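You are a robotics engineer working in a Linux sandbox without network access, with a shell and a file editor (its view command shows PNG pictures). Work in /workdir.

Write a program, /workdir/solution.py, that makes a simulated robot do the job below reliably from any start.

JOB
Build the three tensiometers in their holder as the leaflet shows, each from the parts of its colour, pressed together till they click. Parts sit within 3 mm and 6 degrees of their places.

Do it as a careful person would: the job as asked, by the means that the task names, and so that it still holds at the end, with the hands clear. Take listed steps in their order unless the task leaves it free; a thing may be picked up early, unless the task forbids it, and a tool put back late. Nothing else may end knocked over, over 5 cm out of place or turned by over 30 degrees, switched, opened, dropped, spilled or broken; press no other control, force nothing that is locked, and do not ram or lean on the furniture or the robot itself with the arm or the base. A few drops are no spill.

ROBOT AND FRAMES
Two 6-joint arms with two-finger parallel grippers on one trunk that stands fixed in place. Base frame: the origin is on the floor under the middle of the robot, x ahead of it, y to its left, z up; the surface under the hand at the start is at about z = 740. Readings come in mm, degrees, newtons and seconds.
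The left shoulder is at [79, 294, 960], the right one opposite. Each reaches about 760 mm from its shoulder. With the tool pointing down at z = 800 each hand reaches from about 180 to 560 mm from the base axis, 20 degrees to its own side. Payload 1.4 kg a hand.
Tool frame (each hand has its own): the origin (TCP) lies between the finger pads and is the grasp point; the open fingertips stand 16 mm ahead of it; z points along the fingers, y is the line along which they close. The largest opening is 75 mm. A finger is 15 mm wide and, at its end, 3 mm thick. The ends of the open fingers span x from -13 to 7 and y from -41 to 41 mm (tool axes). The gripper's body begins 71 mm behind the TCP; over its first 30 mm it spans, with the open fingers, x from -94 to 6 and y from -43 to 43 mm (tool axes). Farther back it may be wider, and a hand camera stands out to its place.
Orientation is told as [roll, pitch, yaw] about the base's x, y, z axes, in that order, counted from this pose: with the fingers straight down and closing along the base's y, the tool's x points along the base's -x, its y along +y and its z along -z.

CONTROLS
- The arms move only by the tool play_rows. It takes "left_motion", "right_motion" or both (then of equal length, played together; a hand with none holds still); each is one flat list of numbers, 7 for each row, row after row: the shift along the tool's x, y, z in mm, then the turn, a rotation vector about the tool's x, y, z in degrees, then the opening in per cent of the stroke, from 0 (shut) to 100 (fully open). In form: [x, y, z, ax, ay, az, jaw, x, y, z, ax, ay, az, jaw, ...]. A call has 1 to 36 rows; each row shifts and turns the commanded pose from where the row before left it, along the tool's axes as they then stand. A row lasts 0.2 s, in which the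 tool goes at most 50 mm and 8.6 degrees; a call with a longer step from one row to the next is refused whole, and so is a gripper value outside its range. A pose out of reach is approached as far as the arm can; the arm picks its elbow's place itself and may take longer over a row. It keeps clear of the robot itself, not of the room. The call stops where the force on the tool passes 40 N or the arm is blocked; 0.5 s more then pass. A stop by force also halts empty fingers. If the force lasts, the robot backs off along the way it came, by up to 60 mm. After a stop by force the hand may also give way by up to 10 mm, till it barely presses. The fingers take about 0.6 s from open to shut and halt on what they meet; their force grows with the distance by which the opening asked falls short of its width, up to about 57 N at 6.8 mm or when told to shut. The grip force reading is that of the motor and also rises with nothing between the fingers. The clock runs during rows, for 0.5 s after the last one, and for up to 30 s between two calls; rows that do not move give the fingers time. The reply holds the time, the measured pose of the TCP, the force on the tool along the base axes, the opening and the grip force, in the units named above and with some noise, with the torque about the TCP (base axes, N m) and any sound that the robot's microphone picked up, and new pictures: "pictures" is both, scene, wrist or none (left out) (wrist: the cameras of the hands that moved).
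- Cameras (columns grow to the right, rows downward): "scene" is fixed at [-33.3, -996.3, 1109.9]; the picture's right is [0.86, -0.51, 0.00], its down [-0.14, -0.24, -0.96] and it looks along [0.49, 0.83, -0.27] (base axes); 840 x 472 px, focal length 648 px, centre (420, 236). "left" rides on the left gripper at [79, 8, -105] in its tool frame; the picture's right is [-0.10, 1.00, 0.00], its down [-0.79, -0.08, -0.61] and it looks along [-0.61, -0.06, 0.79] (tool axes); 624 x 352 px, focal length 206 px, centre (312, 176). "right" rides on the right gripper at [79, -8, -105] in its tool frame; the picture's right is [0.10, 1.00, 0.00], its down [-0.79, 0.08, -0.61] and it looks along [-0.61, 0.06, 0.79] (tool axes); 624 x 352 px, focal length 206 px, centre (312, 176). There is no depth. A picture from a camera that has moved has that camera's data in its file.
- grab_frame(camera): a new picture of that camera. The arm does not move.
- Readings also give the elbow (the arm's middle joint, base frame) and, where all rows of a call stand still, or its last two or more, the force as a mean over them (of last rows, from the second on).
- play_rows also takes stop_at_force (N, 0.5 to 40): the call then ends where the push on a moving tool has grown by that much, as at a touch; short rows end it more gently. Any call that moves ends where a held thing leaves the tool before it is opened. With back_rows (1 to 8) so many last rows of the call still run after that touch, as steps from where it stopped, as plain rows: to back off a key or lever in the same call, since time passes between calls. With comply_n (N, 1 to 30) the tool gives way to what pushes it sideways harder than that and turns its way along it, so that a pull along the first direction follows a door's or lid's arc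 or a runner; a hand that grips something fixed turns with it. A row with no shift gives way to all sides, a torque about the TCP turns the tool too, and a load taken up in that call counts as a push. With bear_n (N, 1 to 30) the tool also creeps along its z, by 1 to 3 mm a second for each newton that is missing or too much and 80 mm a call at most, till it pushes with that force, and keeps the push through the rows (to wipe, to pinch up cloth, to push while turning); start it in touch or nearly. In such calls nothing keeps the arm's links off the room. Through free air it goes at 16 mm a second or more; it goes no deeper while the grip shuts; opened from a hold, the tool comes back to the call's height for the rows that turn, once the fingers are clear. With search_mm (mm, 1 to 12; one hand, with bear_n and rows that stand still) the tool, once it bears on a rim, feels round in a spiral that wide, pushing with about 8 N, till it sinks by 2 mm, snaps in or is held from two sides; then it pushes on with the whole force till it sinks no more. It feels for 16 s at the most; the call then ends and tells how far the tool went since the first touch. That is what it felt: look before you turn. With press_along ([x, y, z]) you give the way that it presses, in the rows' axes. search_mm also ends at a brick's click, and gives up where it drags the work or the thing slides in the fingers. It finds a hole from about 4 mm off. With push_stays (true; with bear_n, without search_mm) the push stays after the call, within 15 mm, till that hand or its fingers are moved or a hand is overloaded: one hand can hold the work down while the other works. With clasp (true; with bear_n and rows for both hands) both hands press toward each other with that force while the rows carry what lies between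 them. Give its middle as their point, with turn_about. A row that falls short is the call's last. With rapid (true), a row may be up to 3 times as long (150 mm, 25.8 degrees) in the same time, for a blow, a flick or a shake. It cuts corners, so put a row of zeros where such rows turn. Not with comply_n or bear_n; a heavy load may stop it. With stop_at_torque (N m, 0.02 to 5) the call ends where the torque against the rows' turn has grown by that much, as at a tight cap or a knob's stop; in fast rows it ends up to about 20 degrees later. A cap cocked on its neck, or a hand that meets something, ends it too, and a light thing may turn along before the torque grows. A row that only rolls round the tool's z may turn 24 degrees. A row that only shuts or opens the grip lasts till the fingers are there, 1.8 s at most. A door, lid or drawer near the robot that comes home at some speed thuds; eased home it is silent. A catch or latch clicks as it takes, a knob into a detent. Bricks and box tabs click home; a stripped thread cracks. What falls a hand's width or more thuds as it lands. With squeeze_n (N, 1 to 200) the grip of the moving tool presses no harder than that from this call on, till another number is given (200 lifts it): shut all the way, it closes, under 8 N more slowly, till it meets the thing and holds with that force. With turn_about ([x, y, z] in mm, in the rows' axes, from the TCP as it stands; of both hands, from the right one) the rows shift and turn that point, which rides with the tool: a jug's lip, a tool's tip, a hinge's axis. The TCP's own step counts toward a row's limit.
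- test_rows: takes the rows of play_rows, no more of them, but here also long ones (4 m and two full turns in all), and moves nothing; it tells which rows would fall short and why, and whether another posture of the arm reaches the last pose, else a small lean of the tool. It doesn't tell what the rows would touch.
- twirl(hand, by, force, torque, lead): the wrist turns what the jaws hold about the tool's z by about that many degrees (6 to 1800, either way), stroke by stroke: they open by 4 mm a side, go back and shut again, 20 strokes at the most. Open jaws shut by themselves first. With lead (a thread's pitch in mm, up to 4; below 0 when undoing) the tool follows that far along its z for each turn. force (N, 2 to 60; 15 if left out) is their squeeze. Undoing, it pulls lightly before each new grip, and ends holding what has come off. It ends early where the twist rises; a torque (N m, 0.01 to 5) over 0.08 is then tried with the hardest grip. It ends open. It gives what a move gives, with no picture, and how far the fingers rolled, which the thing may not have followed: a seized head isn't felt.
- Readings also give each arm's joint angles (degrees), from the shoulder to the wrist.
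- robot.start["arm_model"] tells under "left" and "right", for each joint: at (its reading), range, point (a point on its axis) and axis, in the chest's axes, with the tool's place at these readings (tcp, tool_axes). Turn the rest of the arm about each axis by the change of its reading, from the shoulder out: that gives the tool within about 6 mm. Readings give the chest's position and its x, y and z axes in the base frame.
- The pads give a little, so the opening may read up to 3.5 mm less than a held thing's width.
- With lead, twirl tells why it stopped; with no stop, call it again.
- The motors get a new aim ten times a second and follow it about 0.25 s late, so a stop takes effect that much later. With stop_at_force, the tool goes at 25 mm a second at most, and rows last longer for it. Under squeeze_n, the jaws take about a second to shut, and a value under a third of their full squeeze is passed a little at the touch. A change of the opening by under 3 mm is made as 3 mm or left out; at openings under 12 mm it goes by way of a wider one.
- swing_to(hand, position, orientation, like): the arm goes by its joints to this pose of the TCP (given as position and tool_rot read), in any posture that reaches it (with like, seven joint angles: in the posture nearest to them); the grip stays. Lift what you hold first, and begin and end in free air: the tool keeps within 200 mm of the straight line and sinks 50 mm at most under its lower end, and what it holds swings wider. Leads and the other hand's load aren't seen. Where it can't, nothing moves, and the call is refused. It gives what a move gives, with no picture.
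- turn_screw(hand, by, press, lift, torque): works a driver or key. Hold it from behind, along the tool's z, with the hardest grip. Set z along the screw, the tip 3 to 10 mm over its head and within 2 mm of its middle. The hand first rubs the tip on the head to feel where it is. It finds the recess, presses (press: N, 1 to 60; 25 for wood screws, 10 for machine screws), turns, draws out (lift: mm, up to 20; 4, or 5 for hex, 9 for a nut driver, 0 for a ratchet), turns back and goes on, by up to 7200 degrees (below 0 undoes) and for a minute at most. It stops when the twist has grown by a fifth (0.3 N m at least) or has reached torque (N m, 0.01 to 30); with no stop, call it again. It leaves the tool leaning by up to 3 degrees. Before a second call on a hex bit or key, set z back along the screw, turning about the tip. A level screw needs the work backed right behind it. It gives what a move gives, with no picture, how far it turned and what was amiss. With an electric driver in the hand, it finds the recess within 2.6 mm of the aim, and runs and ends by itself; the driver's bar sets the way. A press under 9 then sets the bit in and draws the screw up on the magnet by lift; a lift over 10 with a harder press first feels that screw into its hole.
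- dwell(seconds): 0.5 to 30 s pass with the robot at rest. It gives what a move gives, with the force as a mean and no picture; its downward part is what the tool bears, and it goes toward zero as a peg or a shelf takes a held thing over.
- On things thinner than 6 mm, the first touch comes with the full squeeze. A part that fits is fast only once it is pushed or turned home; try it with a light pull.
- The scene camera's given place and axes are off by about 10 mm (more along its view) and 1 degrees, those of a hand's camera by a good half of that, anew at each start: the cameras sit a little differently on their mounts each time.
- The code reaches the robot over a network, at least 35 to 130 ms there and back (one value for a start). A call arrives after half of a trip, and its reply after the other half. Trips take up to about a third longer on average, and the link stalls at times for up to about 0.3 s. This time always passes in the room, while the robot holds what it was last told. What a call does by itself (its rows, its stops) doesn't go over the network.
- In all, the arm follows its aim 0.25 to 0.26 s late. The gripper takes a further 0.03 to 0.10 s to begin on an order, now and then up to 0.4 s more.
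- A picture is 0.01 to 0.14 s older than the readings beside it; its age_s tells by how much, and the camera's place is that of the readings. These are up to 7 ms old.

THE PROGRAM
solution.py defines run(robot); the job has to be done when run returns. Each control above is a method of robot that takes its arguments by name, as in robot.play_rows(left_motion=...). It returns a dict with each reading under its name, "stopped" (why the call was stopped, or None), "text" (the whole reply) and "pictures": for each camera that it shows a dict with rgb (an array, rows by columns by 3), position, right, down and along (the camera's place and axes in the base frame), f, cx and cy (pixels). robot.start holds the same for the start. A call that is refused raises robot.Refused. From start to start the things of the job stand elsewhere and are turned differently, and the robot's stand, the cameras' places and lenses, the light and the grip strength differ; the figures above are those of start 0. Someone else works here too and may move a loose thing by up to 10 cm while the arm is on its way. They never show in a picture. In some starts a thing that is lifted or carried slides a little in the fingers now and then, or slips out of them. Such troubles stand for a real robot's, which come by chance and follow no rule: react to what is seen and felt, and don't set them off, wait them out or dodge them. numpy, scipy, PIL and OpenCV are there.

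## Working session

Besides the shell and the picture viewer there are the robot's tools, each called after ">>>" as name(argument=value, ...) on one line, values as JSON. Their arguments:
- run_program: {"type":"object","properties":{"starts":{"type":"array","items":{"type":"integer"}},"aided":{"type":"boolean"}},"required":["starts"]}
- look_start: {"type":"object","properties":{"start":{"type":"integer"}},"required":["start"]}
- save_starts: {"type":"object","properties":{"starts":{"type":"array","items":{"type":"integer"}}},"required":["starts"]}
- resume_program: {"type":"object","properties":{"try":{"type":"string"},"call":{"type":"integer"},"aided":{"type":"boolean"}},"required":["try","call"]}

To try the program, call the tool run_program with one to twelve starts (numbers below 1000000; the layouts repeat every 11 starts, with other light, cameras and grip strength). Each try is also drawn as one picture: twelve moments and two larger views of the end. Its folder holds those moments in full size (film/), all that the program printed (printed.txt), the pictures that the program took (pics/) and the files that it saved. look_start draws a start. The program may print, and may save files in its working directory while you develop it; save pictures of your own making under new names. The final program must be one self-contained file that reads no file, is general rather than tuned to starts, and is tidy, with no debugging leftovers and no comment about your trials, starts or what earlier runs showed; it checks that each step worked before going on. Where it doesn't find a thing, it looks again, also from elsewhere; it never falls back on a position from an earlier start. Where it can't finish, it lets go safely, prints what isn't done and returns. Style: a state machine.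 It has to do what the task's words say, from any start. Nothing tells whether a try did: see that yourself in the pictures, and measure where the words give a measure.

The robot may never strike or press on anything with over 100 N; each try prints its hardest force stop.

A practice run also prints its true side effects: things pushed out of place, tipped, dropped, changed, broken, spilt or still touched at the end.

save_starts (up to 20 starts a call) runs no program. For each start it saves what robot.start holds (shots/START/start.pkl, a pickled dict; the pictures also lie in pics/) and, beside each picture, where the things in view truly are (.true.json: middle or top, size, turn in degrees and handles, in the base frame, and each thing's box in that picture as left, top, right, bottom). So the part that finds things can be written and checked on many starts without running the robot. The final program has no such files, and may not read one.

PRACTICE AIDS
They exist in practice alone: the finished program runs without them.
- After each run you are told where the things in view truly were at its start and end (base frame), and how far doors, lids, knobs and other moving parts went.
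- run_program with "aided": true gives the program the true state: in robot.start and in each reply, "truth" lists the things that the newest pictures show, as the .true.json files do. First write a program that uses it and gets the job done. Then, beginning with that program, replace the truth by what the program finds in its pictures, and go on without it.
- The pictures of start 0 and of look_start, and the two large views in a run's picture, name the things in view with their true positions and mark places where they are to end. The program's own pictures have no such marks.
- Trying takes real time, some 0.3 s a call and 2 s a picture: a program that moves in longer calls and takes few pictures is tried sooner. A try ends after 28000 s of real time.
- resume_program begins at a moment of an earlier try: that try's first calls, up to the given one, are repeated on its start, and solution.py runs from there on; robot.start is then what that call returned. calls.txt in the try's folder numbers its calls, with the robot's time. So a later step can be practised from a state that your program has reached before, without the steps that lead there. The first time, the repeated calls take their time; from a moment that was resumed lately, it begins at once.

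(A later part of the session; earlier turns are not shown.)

View /workdir/v/scenes0.png

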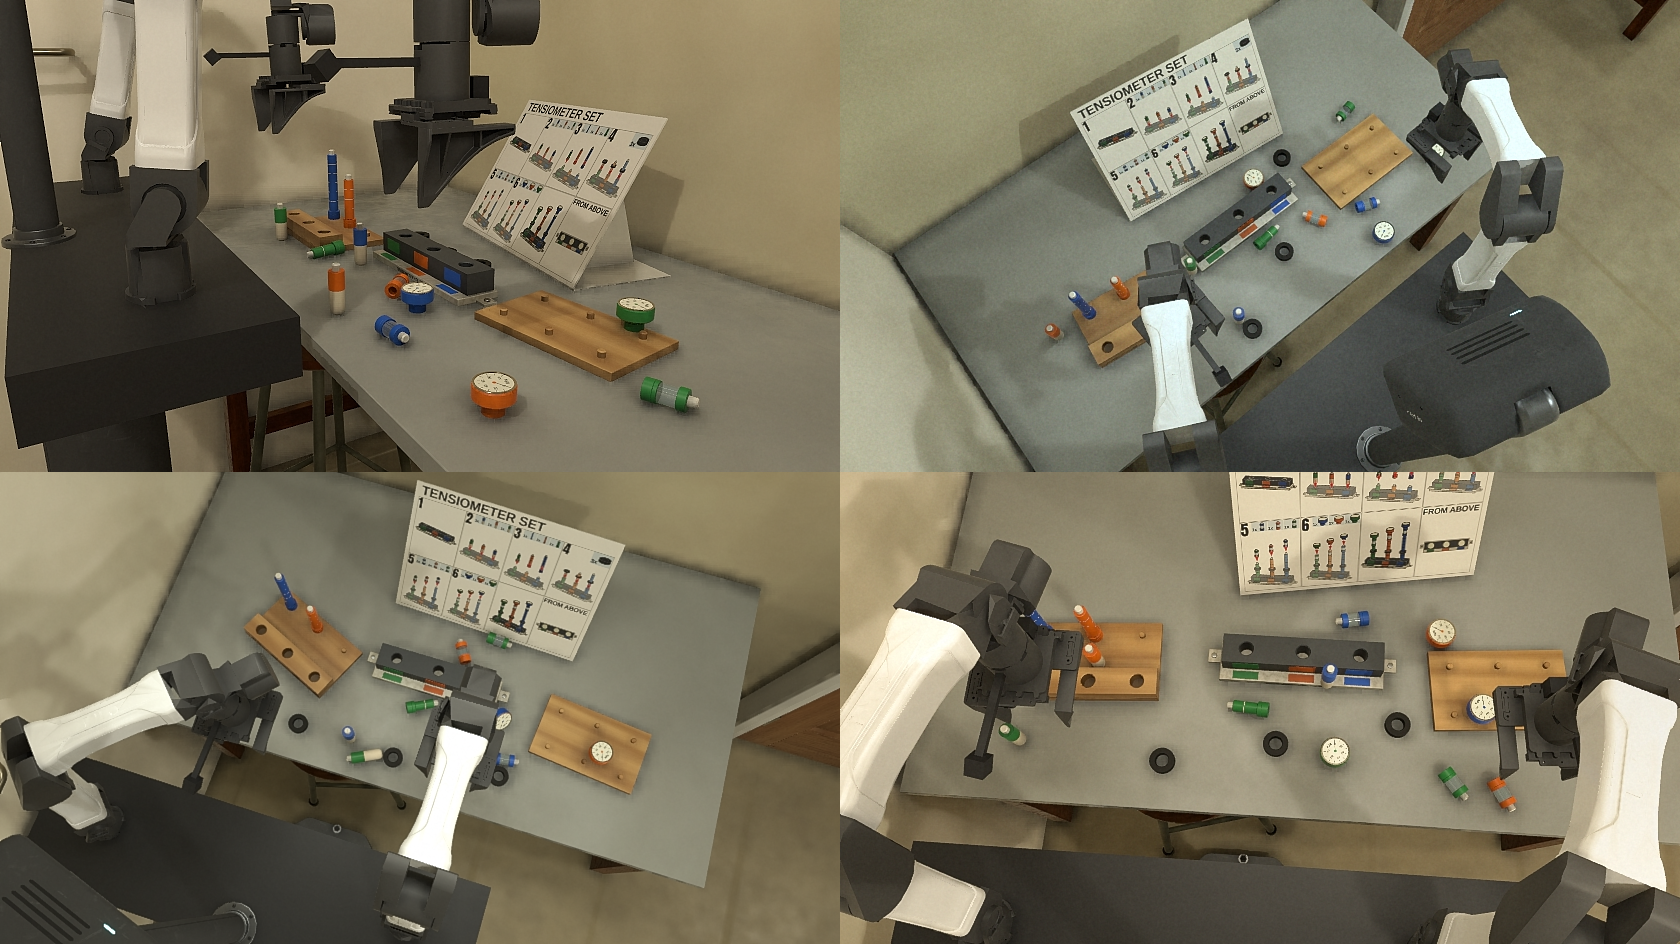

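View /workdir/v/scenes1.png

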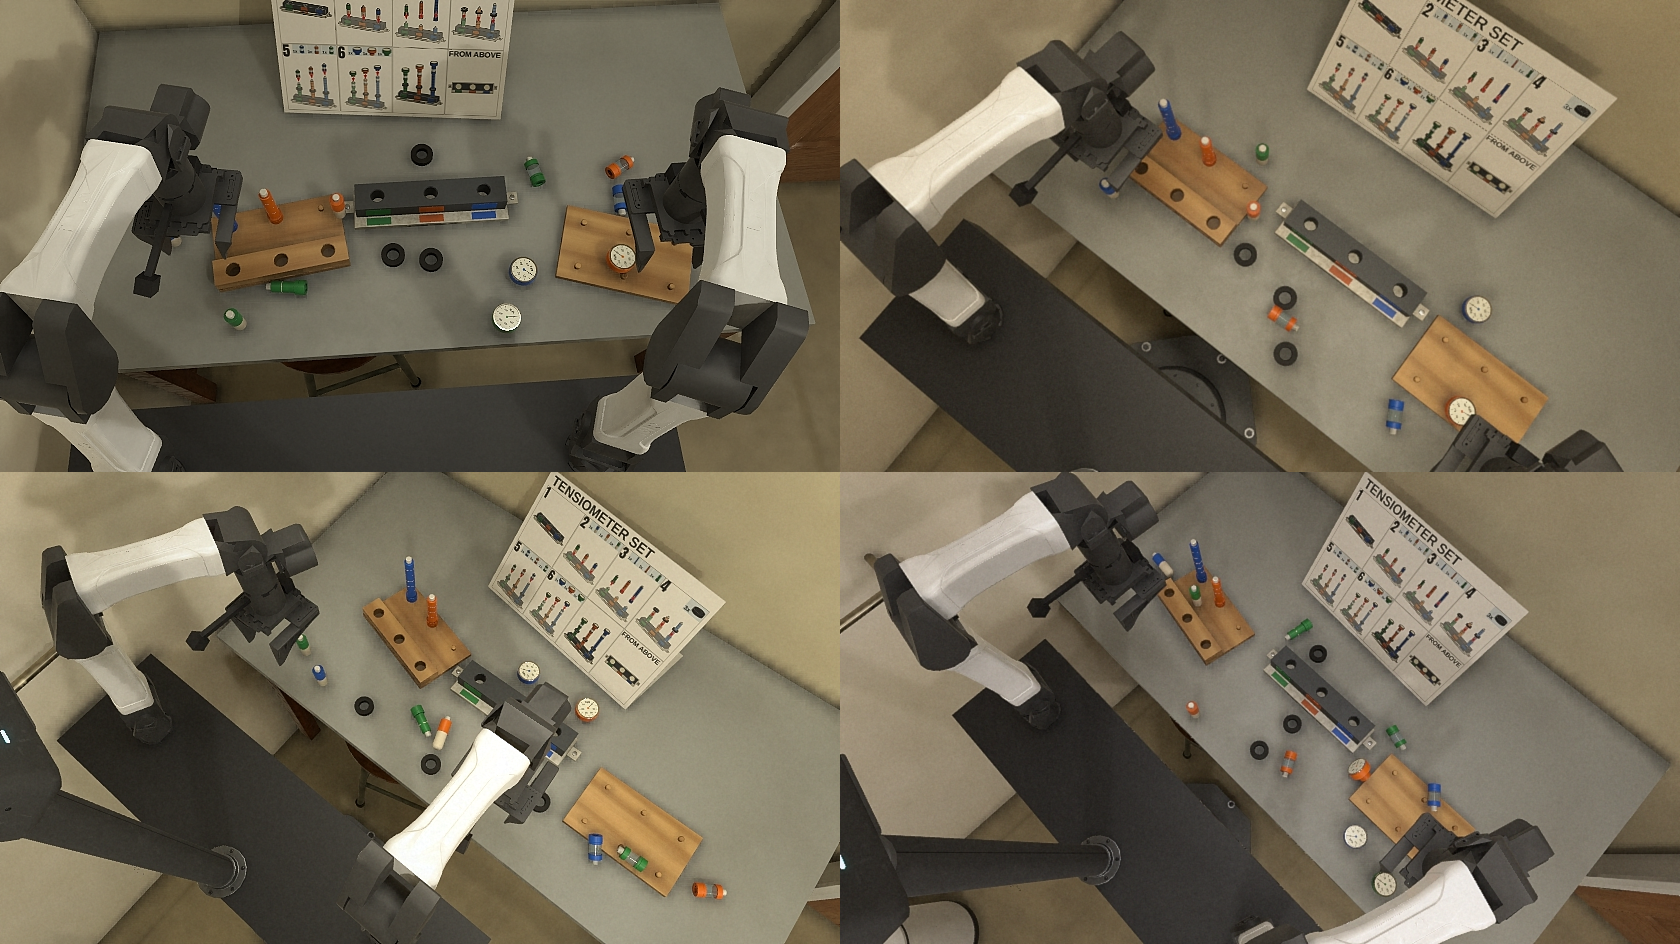

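View /workdir/v/scenes2.png

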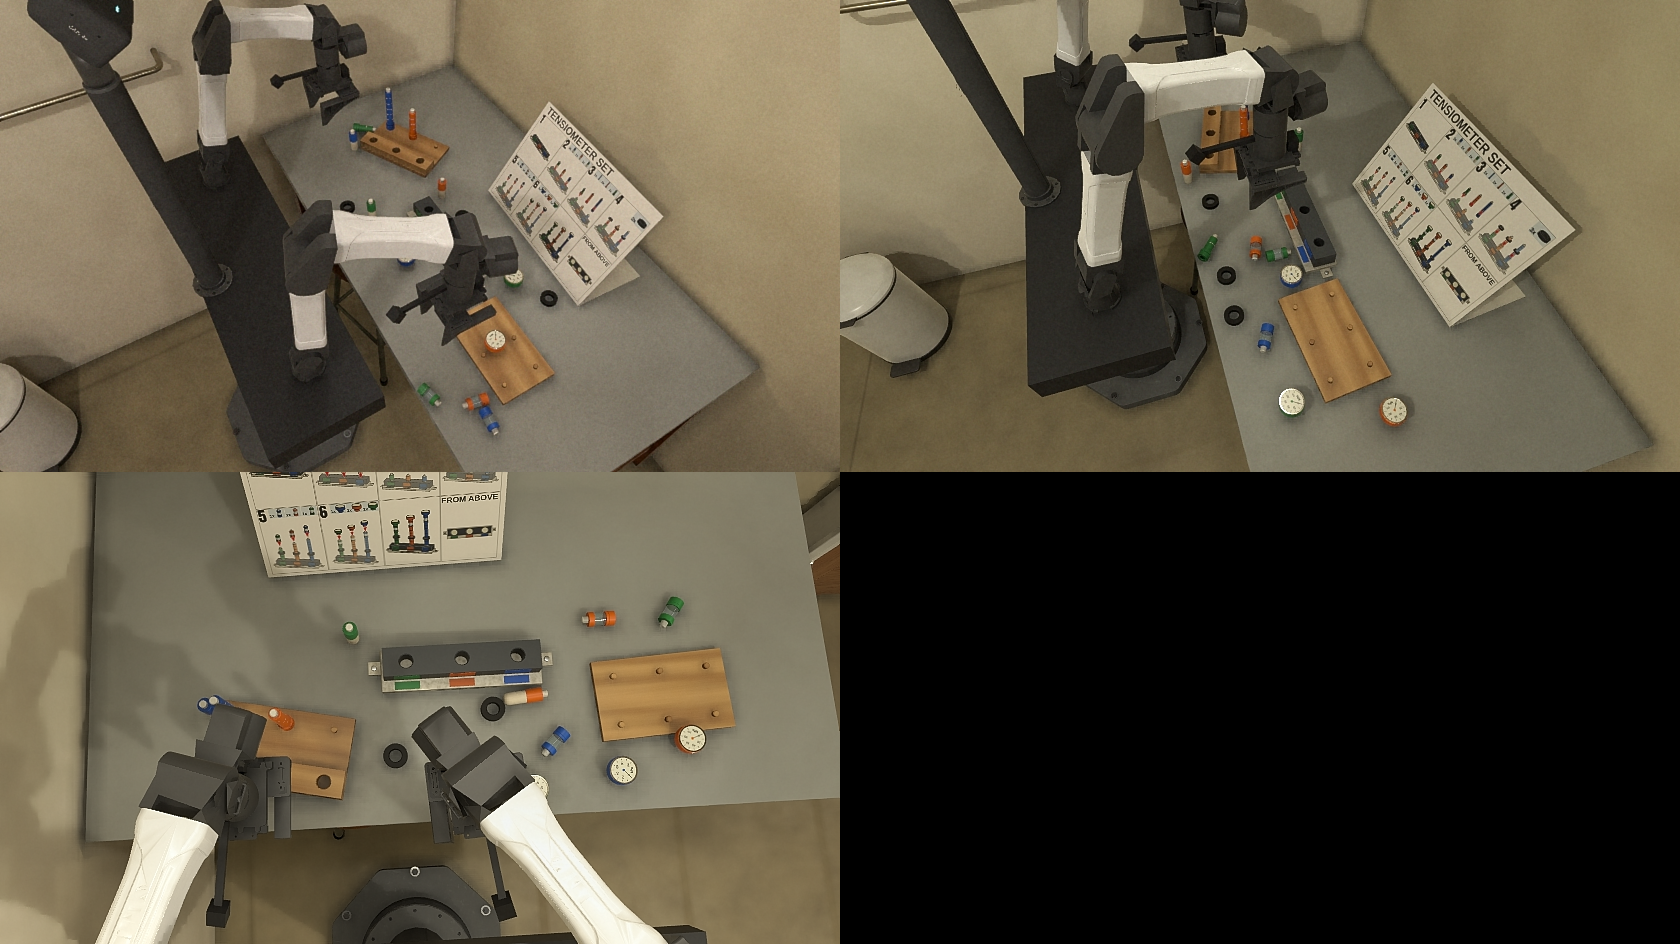

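```bash
cd /workdir; python3 -c "
import pickle,numpy as np
from PIL import Image
ims=[pickle.load(open(f'shots/{i}/start.pkl','rb'))['pictures'] for i in range(11)]
a=Image.fromarray(ims[3]['scene']['rgb']).crop((380,0,670,130)).resize((1450,650),Image.LANCZOS)
b=Image.fromarray(ims[0]['scene']['rgb']).crop((450,90,680,300)).resize((920,840),Image.LANCZOS)
c=Image.fromarray(ims[0]['scene']['rgb']).crop((260,140,520,360)).resize((1040,880),Image.LANCZOS)
W=Image.new('RGB',(1960,1530)); W.paste(a,(0,0)); W.paste(b,(0,650)); W.paste(c,(920,650)); W.save('v/a.png')
"
```

```text
(no output)
```

View /workdir/v/a.png

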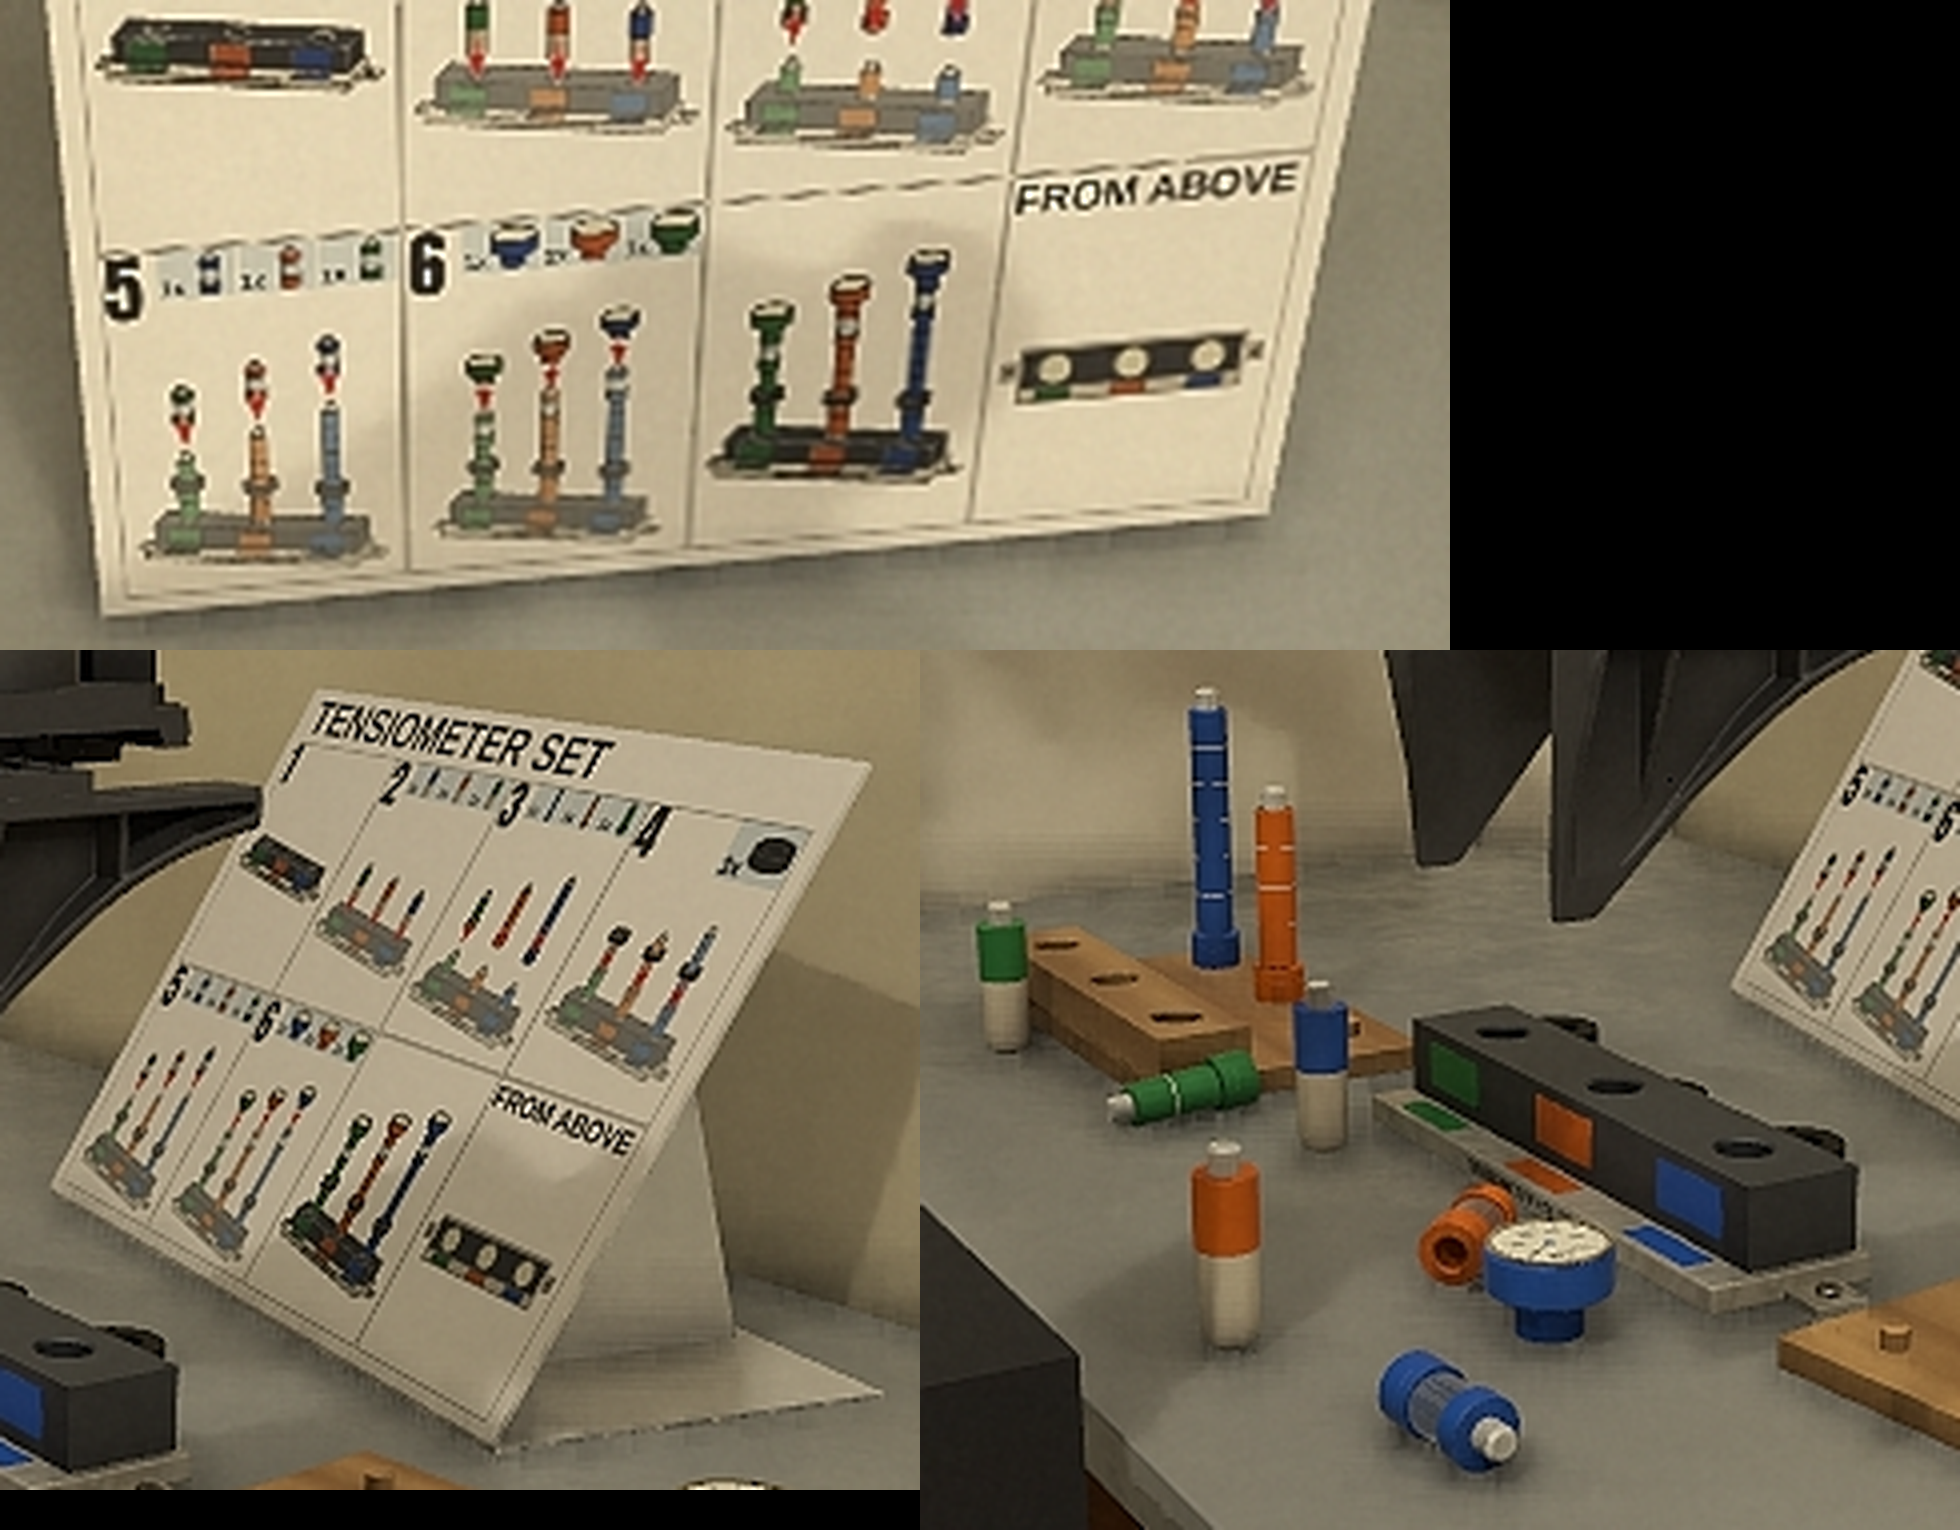

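```bash
mkdir -p /workdir/dev && cd /workdir && cat > dev/kin.py <<'E'
import numpy as np
from scipy.spatial.transform import Rotation as Rot

DOWN = np.diag([-1.0, 1.0, -1.0])
def unit(v):
    v = np.asarray(v, float); return v / (np.linalg.norm(v) + 1e-12)
def rv(v): return Rot.from_rotvec(np.asarray(v, float)).as_matrix()
def logr(R): return Rot.from_matrix(R).as_rotvec()
def rpy2R(r): return Rot.from_euler('xyz', r, degrees=True).as_matrix() @ DOWN
def R2rpy(R): return Rot.from_matrix(R @ DOWN).as_euler('xyz', degrees=True)
def pose(p, R):
    T = np.eye(4); T[:3, :3] = R; T[:3, 3] = p; return T
def toolR(yaw, tilt=0.0, roll=0.0):
    return rv([0, 0, np.radians(yaw)]) @ rv([0, -np.radians(tilt), 0]) @ DOWN @ rv([0, 0, np.radians(roll)])
E
python3 - <<'E'
import pickle,numpy as np,sys
sys.path.insert(0,'/workdir/dev')
from kin import *
np.set_printoptions(precision=2,suppress=True,linewidth=150)
for s in range(11):
    d=pickle.load(open(f'/workdir/shots/{s}/start.pkl','rb'))
    C=np.array(d['chest position']);A=np.array(d['chest axes'])
    for h in ('left','right'):
        m=d['arm_model'][h]
        # bring to zero config
        P=np.array(m['point']);X=np.array(m['axis']);q=np.array(m['at'])
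        q0=np.array([0,0,0,90,90,90,0.])
        T=np.eye(4);pts=[];axs=[]
        for i in range(7):
            pts.append(T[:3,:3]@P[i]+T[:3,3]);axs.append(T[:3,:3]@X[i])
            if i==2: continue
            R=rv(unit(X[i])*np.radians(q0[i]-q[i]))
            T=T@pose(P[i]-R@P[i],R)
        tc=T@pose(m['tcp'],np.array(m['tool_axes']).T)
        if s<2: print(np.array(pts).ravel(),np.array(axs).ravel())
        Rt=rpy2R(d[h+'_tool_rot']);pt=np.array(d[h+'_position'])
        pic=d['pictures'][h]
        print(s,h,tc[:3,3],np.degrees(logr(tc[:3,:3]@DOWN)),'cam',Rt.T@(pic['position']-pt),Rt.T@pic['along'],Rt.T@pic['right'],C)
E
```

```text
[ 60.   300.   -40.9   80.02 300.04  -0.    80.02 300.04  -0.    80.04 299.98 264.01 325.03 300.   323.99 364.51 300.01 249.96 325.01 300.01 214.68] [ 0.  0. -1. -0.  1.  0.  0.  0.  0. -0.  1. -0. -0.  1. -0.  1.  0. -0.  0.  0.  1.]
0 left [281.05 299.98  83.64] [-0.  0.  0.] cam [  79.1     7.91 -105.3 ] [-0.61 -0.06  0.79] [-0.1  1.   0. ] [  0.    0.1 960.1]
[  60.   -300.    -40.9    80.   -299.98    0.     80.   -299.98    0.     79.99 -299.94  264.01  324.96 -299.94  324.01  364.5  -300.01  250.02
  325.03 -299.96  214.71] [ 0.  0.  1. -0.  1.  0.  0.  0.  0. -0.  1. -0. -0.  1. -0. -1. -0. -0.  0.  0. -1.]
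0 right [ 281.03 -299.98   83.68] [ 0. -0.  0.] cam [  79.09   -8.15 -104.93] [-0.61  0.06  0.79] [ 0.1  1.  -0. ] [  0.    0.1 960.1]
[ 60.   300.   -40.9   79.99 300.01   0.    79.99 300.01   0.    79.96 300.   264.   324.99 299.99 324.01 364.44 300.03 250.03 325.   300.01 214.71] [ 0.  0. -1. -0.  1.  0.  0.  0.  0. -0.  1.  0. -0.  1.  0.  1.  0.  0. -0.  0.  1.]
1 left [281.06 300.05  83.72] [-0.01 -0.01  0.01] cam [  79.41    7.85 -105.29] [-0.61 -0.06  0.79] [-0.1  1.   0. ] [ -0.2  -0.1 959.9]
[  60.   -300.    -40.9    79.97 -300.      0.     79.97 -300.      0.     80.02 -300.    264.    325.03 -300.01  323.97  364.5  -300.03  250.04
  324.97 -299.98  214.67] [ 0.  0.  1.  0.  1.  0.  0.  0.  0.  0.  1. -0.  0.  1. -0. -1.  0. -0.  0.  0. -1.]
1 right [ 281.04 -299.99   83.68] [ 0.   -0.01 -0.01] cam [  79.57   -7.25 -104.8 ] [-0.61  0.06  0.79] [0.1 1.  0. ] [ -0.2  -0.1 959.9]
2 left [280.97 299.97  83.73] [ 0.   -0.01 -0.01] cam [  79.31    7.47 -105.22] [-0.61 -0.06  0.79] [-0.1  1.  -0. ] [ -0.2   0.2 960. ]
2 right [ 281.02 -300.03   83.76] [-0. -0.  0.] cam [  79.83   -7.94 -105.23] [-0.61  0.06  0.79] [ 0.1  1.  -0. ] [ -0.2   0.2 960. ]
3 left [281.02 299.98  83.71] [-0. -0.  0.] cam [  79.41    7.69 -105.43] [-0.61 -0.06  0.79] [-0.1  1.   0. ] [ -0.3  -0.2 960. ]
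3 right [ 281.05 -300.03   83.71] [0. 0. 0.] cam [  79.76   -7.37 -104.97] [-0.61  0.06  0.79] [ 0.1  1.  -0. ] [ -0.3  -0.2 960. ]
4 left [281.02 300.04  83.72] [-0. -0. -0.] cam [  79.34    7.31 -105.44] [-0.61 -0.06  0.79] [-0.1  1.  -0. ] [  0.1   0.1 960. ]
4 right [ 280.92 -300.06   83.76] [ 0. -0. -0.] cam [  79.6    -7.82 -104.94] [-0.61  0.06  0.79] [ 0.09  1.   -0.  ] [  0.1   0.1 960. ]
5 left [281.02 300.01  83.76] [ 0. -0. -0.] cam [  78.93    7.49 -105.26] [-0.61 -0.06  0.79] [-0.1  1.  -0. ] [  0.   -0.  959.9]
5 right [ 280.96 -300.04   83.71] [-0. -0.  0.] cam [  79.66   -7.56 -105.16] [-0.61  0.06  0.79] [ 0.1  1.  -0. ] [  0.   -0.  959.9]
6 left [281.   300.06  83.73] [ 0. -0. -0.] cam [  79.01    7.81 -105.34] [-0.61 -0.06  0.79] [-0.1  1.  -0. ] [  0.1   0.2 960.1]
6 right [ 281.04 -299.94   83.73] [ 0. -0.  0.] cam [  79.2    -8.23 -104.93] [-0.61  0.06  0.79] [0.1 1.  0. ] [  0.1   0.2 960.1]
7 left [280.98 300.03  83.69] [0.   0.01 0.01] cam [  79.27    8.03 -105.56] [-0.61 -0.06  0.79] [-0.1  1.  -0. ] [ -0.1   0.  960. ]
7 right [ 280.97 -299.97   83.64] [ 0.01  0.01 -0.  ] cam [  78.58   -7.49 -104.94] [-0.61  0.06  0.79] [0.1 1.  0. ] [ -0.1   0.  960. ]
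8 left [280.99 300.03  83.72] [-0. -0. -0.] cam [  79.23    7.99 -105.07] [-0.61 -0.06  0.79] [-0.1  1.  -0. ] [ -0.    0.  960.1]
8 right [ 281.02 -300.03   83.74] [-0.  0. -0.] cam [  79.24   -7.45 -105.03] [-0.61  0.06  0.79] [ 0.1  1.  -0. ] [ -0.    0.  960.1]
9 left [280.95 300.01  83.67] [-0.   -0.   -0.01] cam [  79.21    8.07 -105.61] [-0.61 -0.06  0.79] [-0.1  1.  -0. ] [  0.1   0.  959.9]
9 right [ 280.96 -299.96   83.72] [0.   0.   0.01] cam [  78.63   -7.4  -104.76] [-0.61  0.06  0.79] [ 0.1  1.  -0. ] [  0.1   0.  959.9]
10 left [281.04 299.99  83.7 ] [0. 0. 0.] cam [  79.56    7.63 -105.39] [-0.61 -0.06  0.79] [-0.1  1.  -0. ] [ -0.    0.2 960.1]
10 right [ 281.07 -299.97   83.66] [-0.01 -0.   -0.  ] cam [  79.82   -7.42 -105.05] [-0.61  0.06  0.79] [ 0.1  1.  -0. ] [ -0.    0.2 960.1]
```

```bash
cd /workdir && cat >> dev/kin.py <<'E'

SIDE = {'left': 1.0, 'right': -1.0}
LO = np.array([-148.0, -88, 2, -88, -88, -118]); HI = np.array([148.0, 118, 175, 88, 88, 118])
FORE = np.hypot(245.0, 60.0); FORE_A = np.degrees(np.arctan2(60.0, 245.0))
def Rx(a): c, s = np.cos(np.radians(a)), np.sin(np.radians(a)); return np.array([[1, 0, 0], [0, c, -s], [0, s, c]])
def Ry(a): c, s = np.cos(np.radians(a)), np.sin(np.radians(a)); return np.array([[c, 0, s], [0, 1, 0], [-s, 0, c]])
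def Rz(a): c, s = np.cos(np.radians(a)), np.sin(np.radians(a)); return np.array([[c, -s, 0], [s, c, 0], [0, 0, 1]])
def joints(hand, r):
    s = SIDE[hand]
    return np.array([-s * r[0], r[1], r[3], r[4], s * (r[5] - 90), -s * r[6]])
def unjoints(hand, q):
    s = SIDE[hand]
    return [-s * q[0], q[1], 0.0, q[2], q[3], s * q[4] + 90, -s * q[5]]
def chain(hand, q):
    R1 = Rz(q[0]); b = np.array([60.0, 300 * SIDE[hand], 960.0])
    sh = b + R1 @ [20, 0, 0]
    el = sh + R1 @ Ry(q[1]) @ [0, 0, 264]
    w4 = el + R1 @ Ry(q[1] + q[2] - 90) @ [245, 0, 60]
    R4 = R1 @ Ry(q[1] + q[2] + q[3] - 180)
    w5 = w4 + R4 @ [0, 0, -74]
    R = R4 @ Rx(q[4]) @ DOWN @ Rz(q[5])
    return [b, sh, el, w4, w5, w5], [R1[:, 2], R1[:, 1], R1[:, 1], R1[:, 1], R4[:, 0], R[:, 2]], pose(w5 + R @ [44, 0, 166.3], R)
def fk(hand, q): return chain(hand, q)[2]
def ik(hand, T):
    R = T[:3, :3]; w5 = T[:3, 3] - R @ [44, 0, 166.3] - [60.0, 300 * SIDE[hand], 960.0]
    a1 = np.degrees(np.arctan2(w5[1], w5[0])); R1 = Rz(a1)
    z = R1.T @ R[:, 2]
    a5 = np.degrees(np.arcsin(np.clip(z[1], -1, 1)))
    pit = np.degrees(np.arctan2(-z[0], -z[2]))
    w4 = R1.T @ w5 - Ry(pit) @ [0, 0, -74] - [20, 0, 0]
    d = np.hypot(w4[0], w4[2])
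    c = (d * d - 264 ** 2 - FORE ** 2) / (2 * 264 * FORE)
    if abs(c) > 1: return None
    bend = np.arccos(c)
    q2 = np.degrees(np.arctan2(w4[0], w4[2]) - np.arctan2(FORE * np.sin(bend), 264 + FORE * np.cos(bend)))
    q3 = np.degrees(bend) + FORE_A
    q4 = (pit + 180 - q2 - q3 + 180) % 360 - 180
    M = (R1 @ Ry(pit) @ Rx(a5) @ DOWN).T @ R
    return np.array([a1, q2, q3, q4, a5, np.degrees(np.arctan2(M[1, 0], M[0, 0]))])
def margin(hand, T):
    q = ik(hand, T)
    if q is None: return -99.0
    return min((q - LO).min(), (HI - q).min(), q[2] - FORE_A)
E
python3 - <<'E'
import pickle,numpy as np,sys
sys.path.insert(0,'/workdir/dev')
from kin import *
np.set_printoptions(precision=2,suppress=True,linewidth=150)
for s in range(3):
    d=pickle.load(open(f'/workdir/shots/{s}/start.pkl','rb'))
    for h in ('left','right'):
        q=joints(h,d[h+'_joint angles']);T=fk(h,q)
        print(q,ik(h,T),T[:3,3]-d[h+'_position'],R2rpy(T[:3,:3])-d[h+'_tool_rot'])
# reach map: min tilt for distance/height
for z in (755,800,850,900,950,1000,1040,1080):
    row=[]
    for r in (200,250,300,350,400,450,500,550,600,650,700):
        ok=[t for t in range(-30,121,5) if margin('right',pose([60+r,-300,z],toolR(0,t)))>4]
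        row.append(f'{ok[0]:4d}..{ok[-1]:<4d}' if ok else '    --    ')
    print(z,''.join(row))
E
cat > solution.py <<'E'
import os, sys, pickle, time
import numpy as np
def run(robot):
    print(os.getcwd(), os.listdir('.'), os.cpu_count(), sys.version)
    print([a for a in dir(robot) if not a.startswith('_')])
    print(robot.start.keys())
    print(robot.start.get('truth'))
    r = robot.play_rows(left_motion=[0,0,0,0,0,0,100], pictures='wrist')
    print(r['text']); print(r.keys())
    r = robot.grab_frame(camera='left')
    print(r['text']); print(r.keys())
    r = robot.test_rows(left_motion=[-300,0,0,0,0,0,100])
    print(r['text']); print(r.keys())
E
```

```text
[-17.5  15.3  88.6  76.   -0.3 -17.4] [-17.5  15.3  88.6  76.   -0.3 -17.4] [0.32 0.21 0.33] [-0.02 -0.11 -0.  ]
[-22.4   5.5 101.1  73.3  -0.4 -22.3] [-22.4   5.5 101.1  73.3  -0.4 -22.3] [-0.45  0.08  0.04] [ 0.09  0.06 -0.  ]
[-27.7  10.   95.3  74.8   0.1 -27.6] [-27.7  10.   95.3  74.8   0.1 -27.6] [ 0.01  0.11 -0.35] [ 0.03  0.04 -0.  ]
[-33.8   4.7 101.4  73.7  -0.5 -33.6] [-33.8   4.7 101.4  73.7  -0.5 -33.6] [-0.48 -0.08  0.11] [-0.03  0.01 -0.1 ]
[-42.7  15.   80.4  84.9   0.2 -42.6] [-42.7  15.   80.4  84.9   0.2 -42.6] [ 0.19  0.22 -0.45] [ 0.05 -0.01  0.1 ]
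[-0.1  4.5 92.9 82.4 -0.1 -0.1] [-0.1  4.5 92.9 82.4 -0.1 -0.1] [ 0.14 -0.    0.18] [-0.  -0.1 -0.1]
755  -30..25   -30..40   -30..55   -25..60   -20..65    -5..70     5..75    15..80    30..90    40..95    55..110 
800  -30..30   -30..40   -30..55   -25..65   -15..70    -5..75     5..80    20..85    30..90    40..100   55..120 
850  -30..40   -30..50   -25..60   -20..70   -10..75     0..80    10..85    20..90    30..95    45..100   55..115 
900  -30..55   -25..60   -20..65   -10..80    -5..80     5..85    15..90    25..90    35..100   45..105   60..115 
950  -20..65   -15..70   -10..75    -5..85     0..90    10..90    20..95    30..100   40..100   50..110   60..120 
1000   -5..70     0..85     0..85     5..95    10..95    15..100   25..100   35..105   45..105   55..115   65..120 
1040   10..80    10..95    10..95    10..105   15..105   20..105   30..105   40..110   50..110   60..115   70..120 
1080   20..85    20..100   20..105   20..110   25..110   30..110   35..110   45..115   55..115   65..120   75..120 
```

>>> run_program(starts=[0], aided=true)

```text
start 0: the program ran to its end; ended at 1 s after 3 calls; force stops 0; side effects: none; picture: runs/003_start0/film.png
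truly, at the start (base frame, mm): ceramic cup middle [363.0, 219.0, 778.0], turned -122.0 degrees; drip collar middle [601.0, 85.0, 746.0], turned -52.0 degrees; ceramic cup middle [307.0, -184.0, 778.0], turned 151.0 degrees; drip collar middle [587.0, -34.0, 746.0], turned 60.0 degrees; ceramic cup middle [432.0, 0.0, 778.0], turned -153.0 degrees; drip collar middle [599.0, -125.0, 746.0], turned -23.0 degrees; shaft middle [395.0, 75.0, 751.0], turned 113.0 degrees; sight tube middle [509.0, -596.0, 753.0], turned -67.0 degrees; vacuum gauge middle [613.0, -453.0, 769.0], turned 40.0 degrees; shaft middle [505.0, 205.0, 807.0], turned -90.0 degrees; sight tube middle [423.0, -154.0, 753.0], turned 43.0 degrees; vacuum gauge middle [341.0, -510.0, 757.0], turned 70.0 degrees; shaft middle [505.0, 287.0, 827.0], turned -90.0 degrees; sight tube middle [334.0, -304.0, 753.0], turned -86.0 degrees; vacuum gauge middle [413.0, -230.0, 757.0], turned -9.0 degrees; cup rack middle [460.0, 205.0, 757.0], turned -90.0 degrees
truly, at the end (base frame, mm): ceramic cup middle [363.0, 219.0, 778.0], turned -122.0 degrees; drip collar middle [601.0, 85.0, 746.0], turned -52.0 degrees; ceramic cup middle [307.0, -184.0, 778.0], turned 151.0 degrees; drip collar middle [587.0, -34.0, 746.0], turned 60.0 degrees; ceramic cup middle [432.0, 0.0, 778.0], turned -153.0 degrees; drip collar middle [599.0, -125.0, 746.0], turned -23.0 degrees; shaft middle [395.0, 75.0, 751.0], turned 113.0 degrees; sight tube middle [509.0, -596.0, 753.0], turned -67.0 degrees; vacuum gauge middle [613.0, -453.0, 769.0], turned 40.0 degrees; shaft middle [505.0, 205.0, 807.0], turned -90.0 degrees; sight tube middle [423.0, -154.0, 753.0], turned 43.0 degrees; vacuum gauge middle [341.0, -510.0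, 757.0], turned 70.0 degrees; shaft middle [505.0, 287.0, 827.0], turned -90.0 degrees; sight tube middle [334.0, -304.0, 753.0], turned -86.0 degrees; vacuum gauge middle [413.0, -230.0, 757.0], turned -9.0 degrees; cup rack middle [460.0, 205.0, 757.0], turned -90.0 degrees
0, 'tilt': 0, 'foot_top_z': [752.0, 862.0]}, {'name': 'sight tube', 'centre': [423.0, -154.0, 753.0], 'size': [26.0, 26.0, 56.0], 'yaw': 43.0, 'tilt': 90, 'foot_top_z': [740.0, 766.0]}, {'name': 'vacuum gauge', 'centre': [341.0, -510.0, 757.0], 'size': [48.0, 48.0, 34.0], 'yaw': 70.0, 'tilt': 0, 'foot_top_z': [740.0, 774.0]}, {'name': 'shaft', 'centre': [505.0, 287.0, 827.0], 'size': [26.0, 26.0, 150.0], 'yaw': -90.0, 'tilt': 0, 'foot_top_z': [752.0, 902.0]}, {'name': 'sight tube', 'centre': [334.0, -304.0, 753.0], 'size': [26.0, 26.0, 56.0], 'yaw': -86.0, 'tilt': 90, 'foot_top_z': [740.0, 766.0]}, {'name': 'vacuum gauge', 'centre': [413.0, -230.0, 757.0], 'size': [48.0, 48.0, 34.0], 'yaw': -9.0, 'tilt': 0, 'foot_top_z': [740.0, 774.0]}, {'name': 'cup rack', 'centre': [460.0, 205.0, 757.0], 'size': [230.0, 140.0, 34.0], 'yaw': -90.0, 'tilt': 0, 'foot_top_z': [740.0, 774.0]}]
clock: 0.8
left_position: [341.9, 195.9, 973.5]
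left_tool_rot: [-0.3, 0.1, -0.1]
left_contact_force: [0.5, 0.0, -0.3]
left_mean force: [-0.3, -0.22, 0.05]
left_ft_torque: [0.04, -0.02, 0.03]
left_width: 75.0
left_grasp_force: 0.1
left_joint angles: [17.5, 15.3, 0.0, 88.6, 76.0, 89.7, 17.4]
left_elbow: [145.8, 272.9, 1215.0]
right_position: [291.1, -414.7, 970.0]
right_tool_rot: [-0.5, 0.0, -0.1]
right_contact_force: [0.0, 0.1, -0.4]
right_mean force: [0.09, -0.52, 0.11]
right_ft_torque: [-0.05, -0.02, 0.01]
right_width: 75.0
right_grasp_force: 0.1
right_joint angles: [-22.4, 5.5, 0.0, 101.1, 73.3, 90.5, -22.3]
right_elbow: [101.9, -316.9, 1223.0]
left joints allow a turn about the tool's z of: [140.0, -100.0]
chest position: [0.0, 0.1, 960.1]
chest axes: [[1.0, 0.0, 0.0], [0.0, 1.0, 0.0], [0.0, 0.0, 1.0]]
dict_keys(['stopped', 'text', 'clock', 'left_position', 'left_tool_rot', 'left_contact_force', 'left_mean force', 'left_ft_torque', 'left_width', 'left_grasp_force', 'left_joint angles', 'left_elbow', 'right_position', 'right_tool_rot', 'right_contact_force', 'right_mean force', 'right_ft_torque', 'right_width', 'right_grasp_force', 'right_joint angles', 'right_elbow', "left joints allow a turn about the tool's z of", 'chest position', 'chest axes', 'truth', 'pictures'])
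taken
dict_keys(['stopped', 'text', 'taken', 'truth', 'pictures'])
left hand would fall short: row 1 (row 1: joint 4 at its end (1 is at the shoulder); short by 200.0 mm and 0.0 degrees; no clear posture reaches the last pose from here)
dict_keys(['stopped', 'text', 'left hand would fall short', 'truth', 'pictures'])
```

```bash
cd /workdir; ls -R runs/003_start0; head -c 900 runs/003_start0/printed.txt; cat runs/003_start0/calls.txt
```

```text
runs/003_start0:
calls.txt
film
film.png
pics
printed.txt
solution.py

runs/003_start0/film:
00_0s.png
01_0s.png
02_0s.png
03_0s.png
04_0s.png
05_0s.png
06_1s.png
07_1s.png
08_1s.png
09_1s.png
10_1s.png
11_1s.png

runs/003_start0/pics:
000_left.json
000_left.png
000_right.json
000_right.png
000_scene.json
000_scene.png
001_left.json
001_left.png
002_left.json
002_left.png
/workdir/runs/003_start0 ['.link', 'solution.py', 'printed.txt', 'pics'] 2 3.13.15 (main, Aug  5 2026, 12:25:43) [GCC 15.3.0]
['Refused', 'start']
dict_keys(['stopped', 'text', 'clock', 'left_position', 'left_tool_rot', 'left_contact_force', 'left_ft_torque', 'left_width', 'left_grasp_force', 'left_joint angles', 'left_elbow', 'right_position', 'right_tool_rot', 'right_contact_force', 'right_ft_torque', 'right_width', 'right_grasp_force', 'right_joint angles', 'right_elbow', 'chest position', 'chest axes', 'truth', 'pictures', 'arm_model'])
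[{'name': 'ceramic cup', 'centre': [363.0, 219.0, 778.0], 'size': [24.0, 24.0, 76.0], 'yaw': -122.0, 'tilt': 0, 'foot_top_z': [740.0, 816.0]}, {'name': 'drip collar', 'centre': [601.0, 85.0, 746.0], 'size': [42.0, 42.0, 12.0], 'yaw': -52.0, 'tilt': 0, 'foot_top_z': [740.0, 752.0]}, {'name': 'ceramic cup', 'centre': [307.0, -184.0, 778.0], 'size': [24.1 0.8 s play_rows
2 0.8 s grab_frame
3 0.9 s test_rows
```

```bash
cd /workdir && cat > dev/bot.py <<'E'
import pickle, time, numpy as np
from kin import *
np.set_printoptions(precision=2, suppress=True, linewidth=170)
class Bot:
    def __init__(s, robot):
        s.r = robot; s.last = robot.start; s.log = [('start', {}, robot.start, None)]
        s.cmd = {h: s.read(h) for h in SIDE}; s.jaw = {h: 100.0 if s.last[h+'_width']>70 else 0.0 for h in SIDE}
    def read(s, h, r=None):
        r = r or s.last
        return pose(r[h + '_position'], rpy2R(r[h + '_tool_rot']))
    def call(s, name, **k):
        t = time.time(); r = getattr(s.r, name)(**k)
        if 'left_position' in r: s.last = r
        s.log.append((name, k, {**s.last, **r}, {h: s.cmd[h].copy() for h in SIDE})); s.dt = time.time() - t
        return r
    def save(s): pickle.dump(s.log, open('log.pkl', 'wb'))
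    def rows(s, h, Ts, still=0, **k):
        rows = []; C = s.cmd[h]
        for T in Ts:
            D = np.linalg.inv(C) @ T; rows.append([*D[:3, 3], *np.degrees(logr(D[:3, :3])), s.jaw[h]]); C = T
        rows += [[0] * 6 + [s.jaw[h]]] * still
        s.cmd[h] = C
        for i in range(0, len(rows), 36):
            kk = dict(k)
            if i + 36 < len(rows): kk.pop('pictures', None)
            r = s.call('play_rows', **{h + '_motion': [float(x) for x in np.ravel(rows[i:i + 36])]}, **kk)
            if r['stopped']: print('STOPPED', r['stopped']); break
        return r
    def line(s, h, T, step=40, astep=7, **k):
        C = s.cmd[h]; w = logr(C[:3, :3].T @ T[:3, :3]); d = T[:3, 3] - C[:3, 3]
        n = max(1, int(np.ceil(max(np.linalg.norm(d) / step, np.degrees(np.linalg.norm(w)) / astep))))
        return s.rows(h, [pose(C[:3, 3] + d * i / n, C[:3, :3] @ rv(w * i / n)) for i in range(1, n + 1)], **k)
    def shift(s, h, d, **k):
        T = s.cmd[h].copy(); T[:3, 3] += d; return s.line(h, T, **k)
    def grip(s, h, jaw, **k):
        s.jaw[h] = float(jaw); return s.rows(h, [], still=k.pop('still', 1), **k)
    def err(s, h, T=None):
        T = s.cmd[h] if T is None else T; M = s.read(h)
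        return np.r_[M[:3, 3] - T[:3, 3], np.degrees(logr(M[:3, :3] @ T[:3, :3].T))]
    def show(s, h, tag=''):
        qc = ik(h, s.cmd[h]); q = ik(h, s.read(h))
        print(tag, 't%.1f' % s.last['clock'], s.read(h)[:3, 3], 'err', s.err(h), 'dq', None if qc is None or q is None else q - qc, 'F', s.last[h + '_contact_force'], 'w', s.last[h + '_width'], 'dt%.1f' % s.dt)
E
cat > solution.py <<'E'
import sys; sys.path.insert(0,'/workdir/dev')
from bot import *
def run(robot):
    b=Bot(robot); h='right'
    b.line(h,pose([420,-300,930],toolR(0,0)),still=2); b.show(h,'go')
    for i in range(3):
        b.rows(h,[],still=3); b.show(h,'still')
    for ax in range(3):
        for sg in (1,-1):
            for i in range(8):
                d=np.zeros(3); d[ax]=sg*1.5
                b.shift(h,d); b.show(h,f'ax{ax} {sg}')
    b.line(h,pose([500,-250,950],toolR(10,45)),still=2); b.show(h,'go')
    for ax in range(3):
        for sg in (1,-1):
            for i in range(6):
                d=np.zeros(3); d[ax]=sg*2
                b.shift(h,d); b.show(h,f'ax{ax} {sg}')
    b.save()
E
```

```text
(no output)
```

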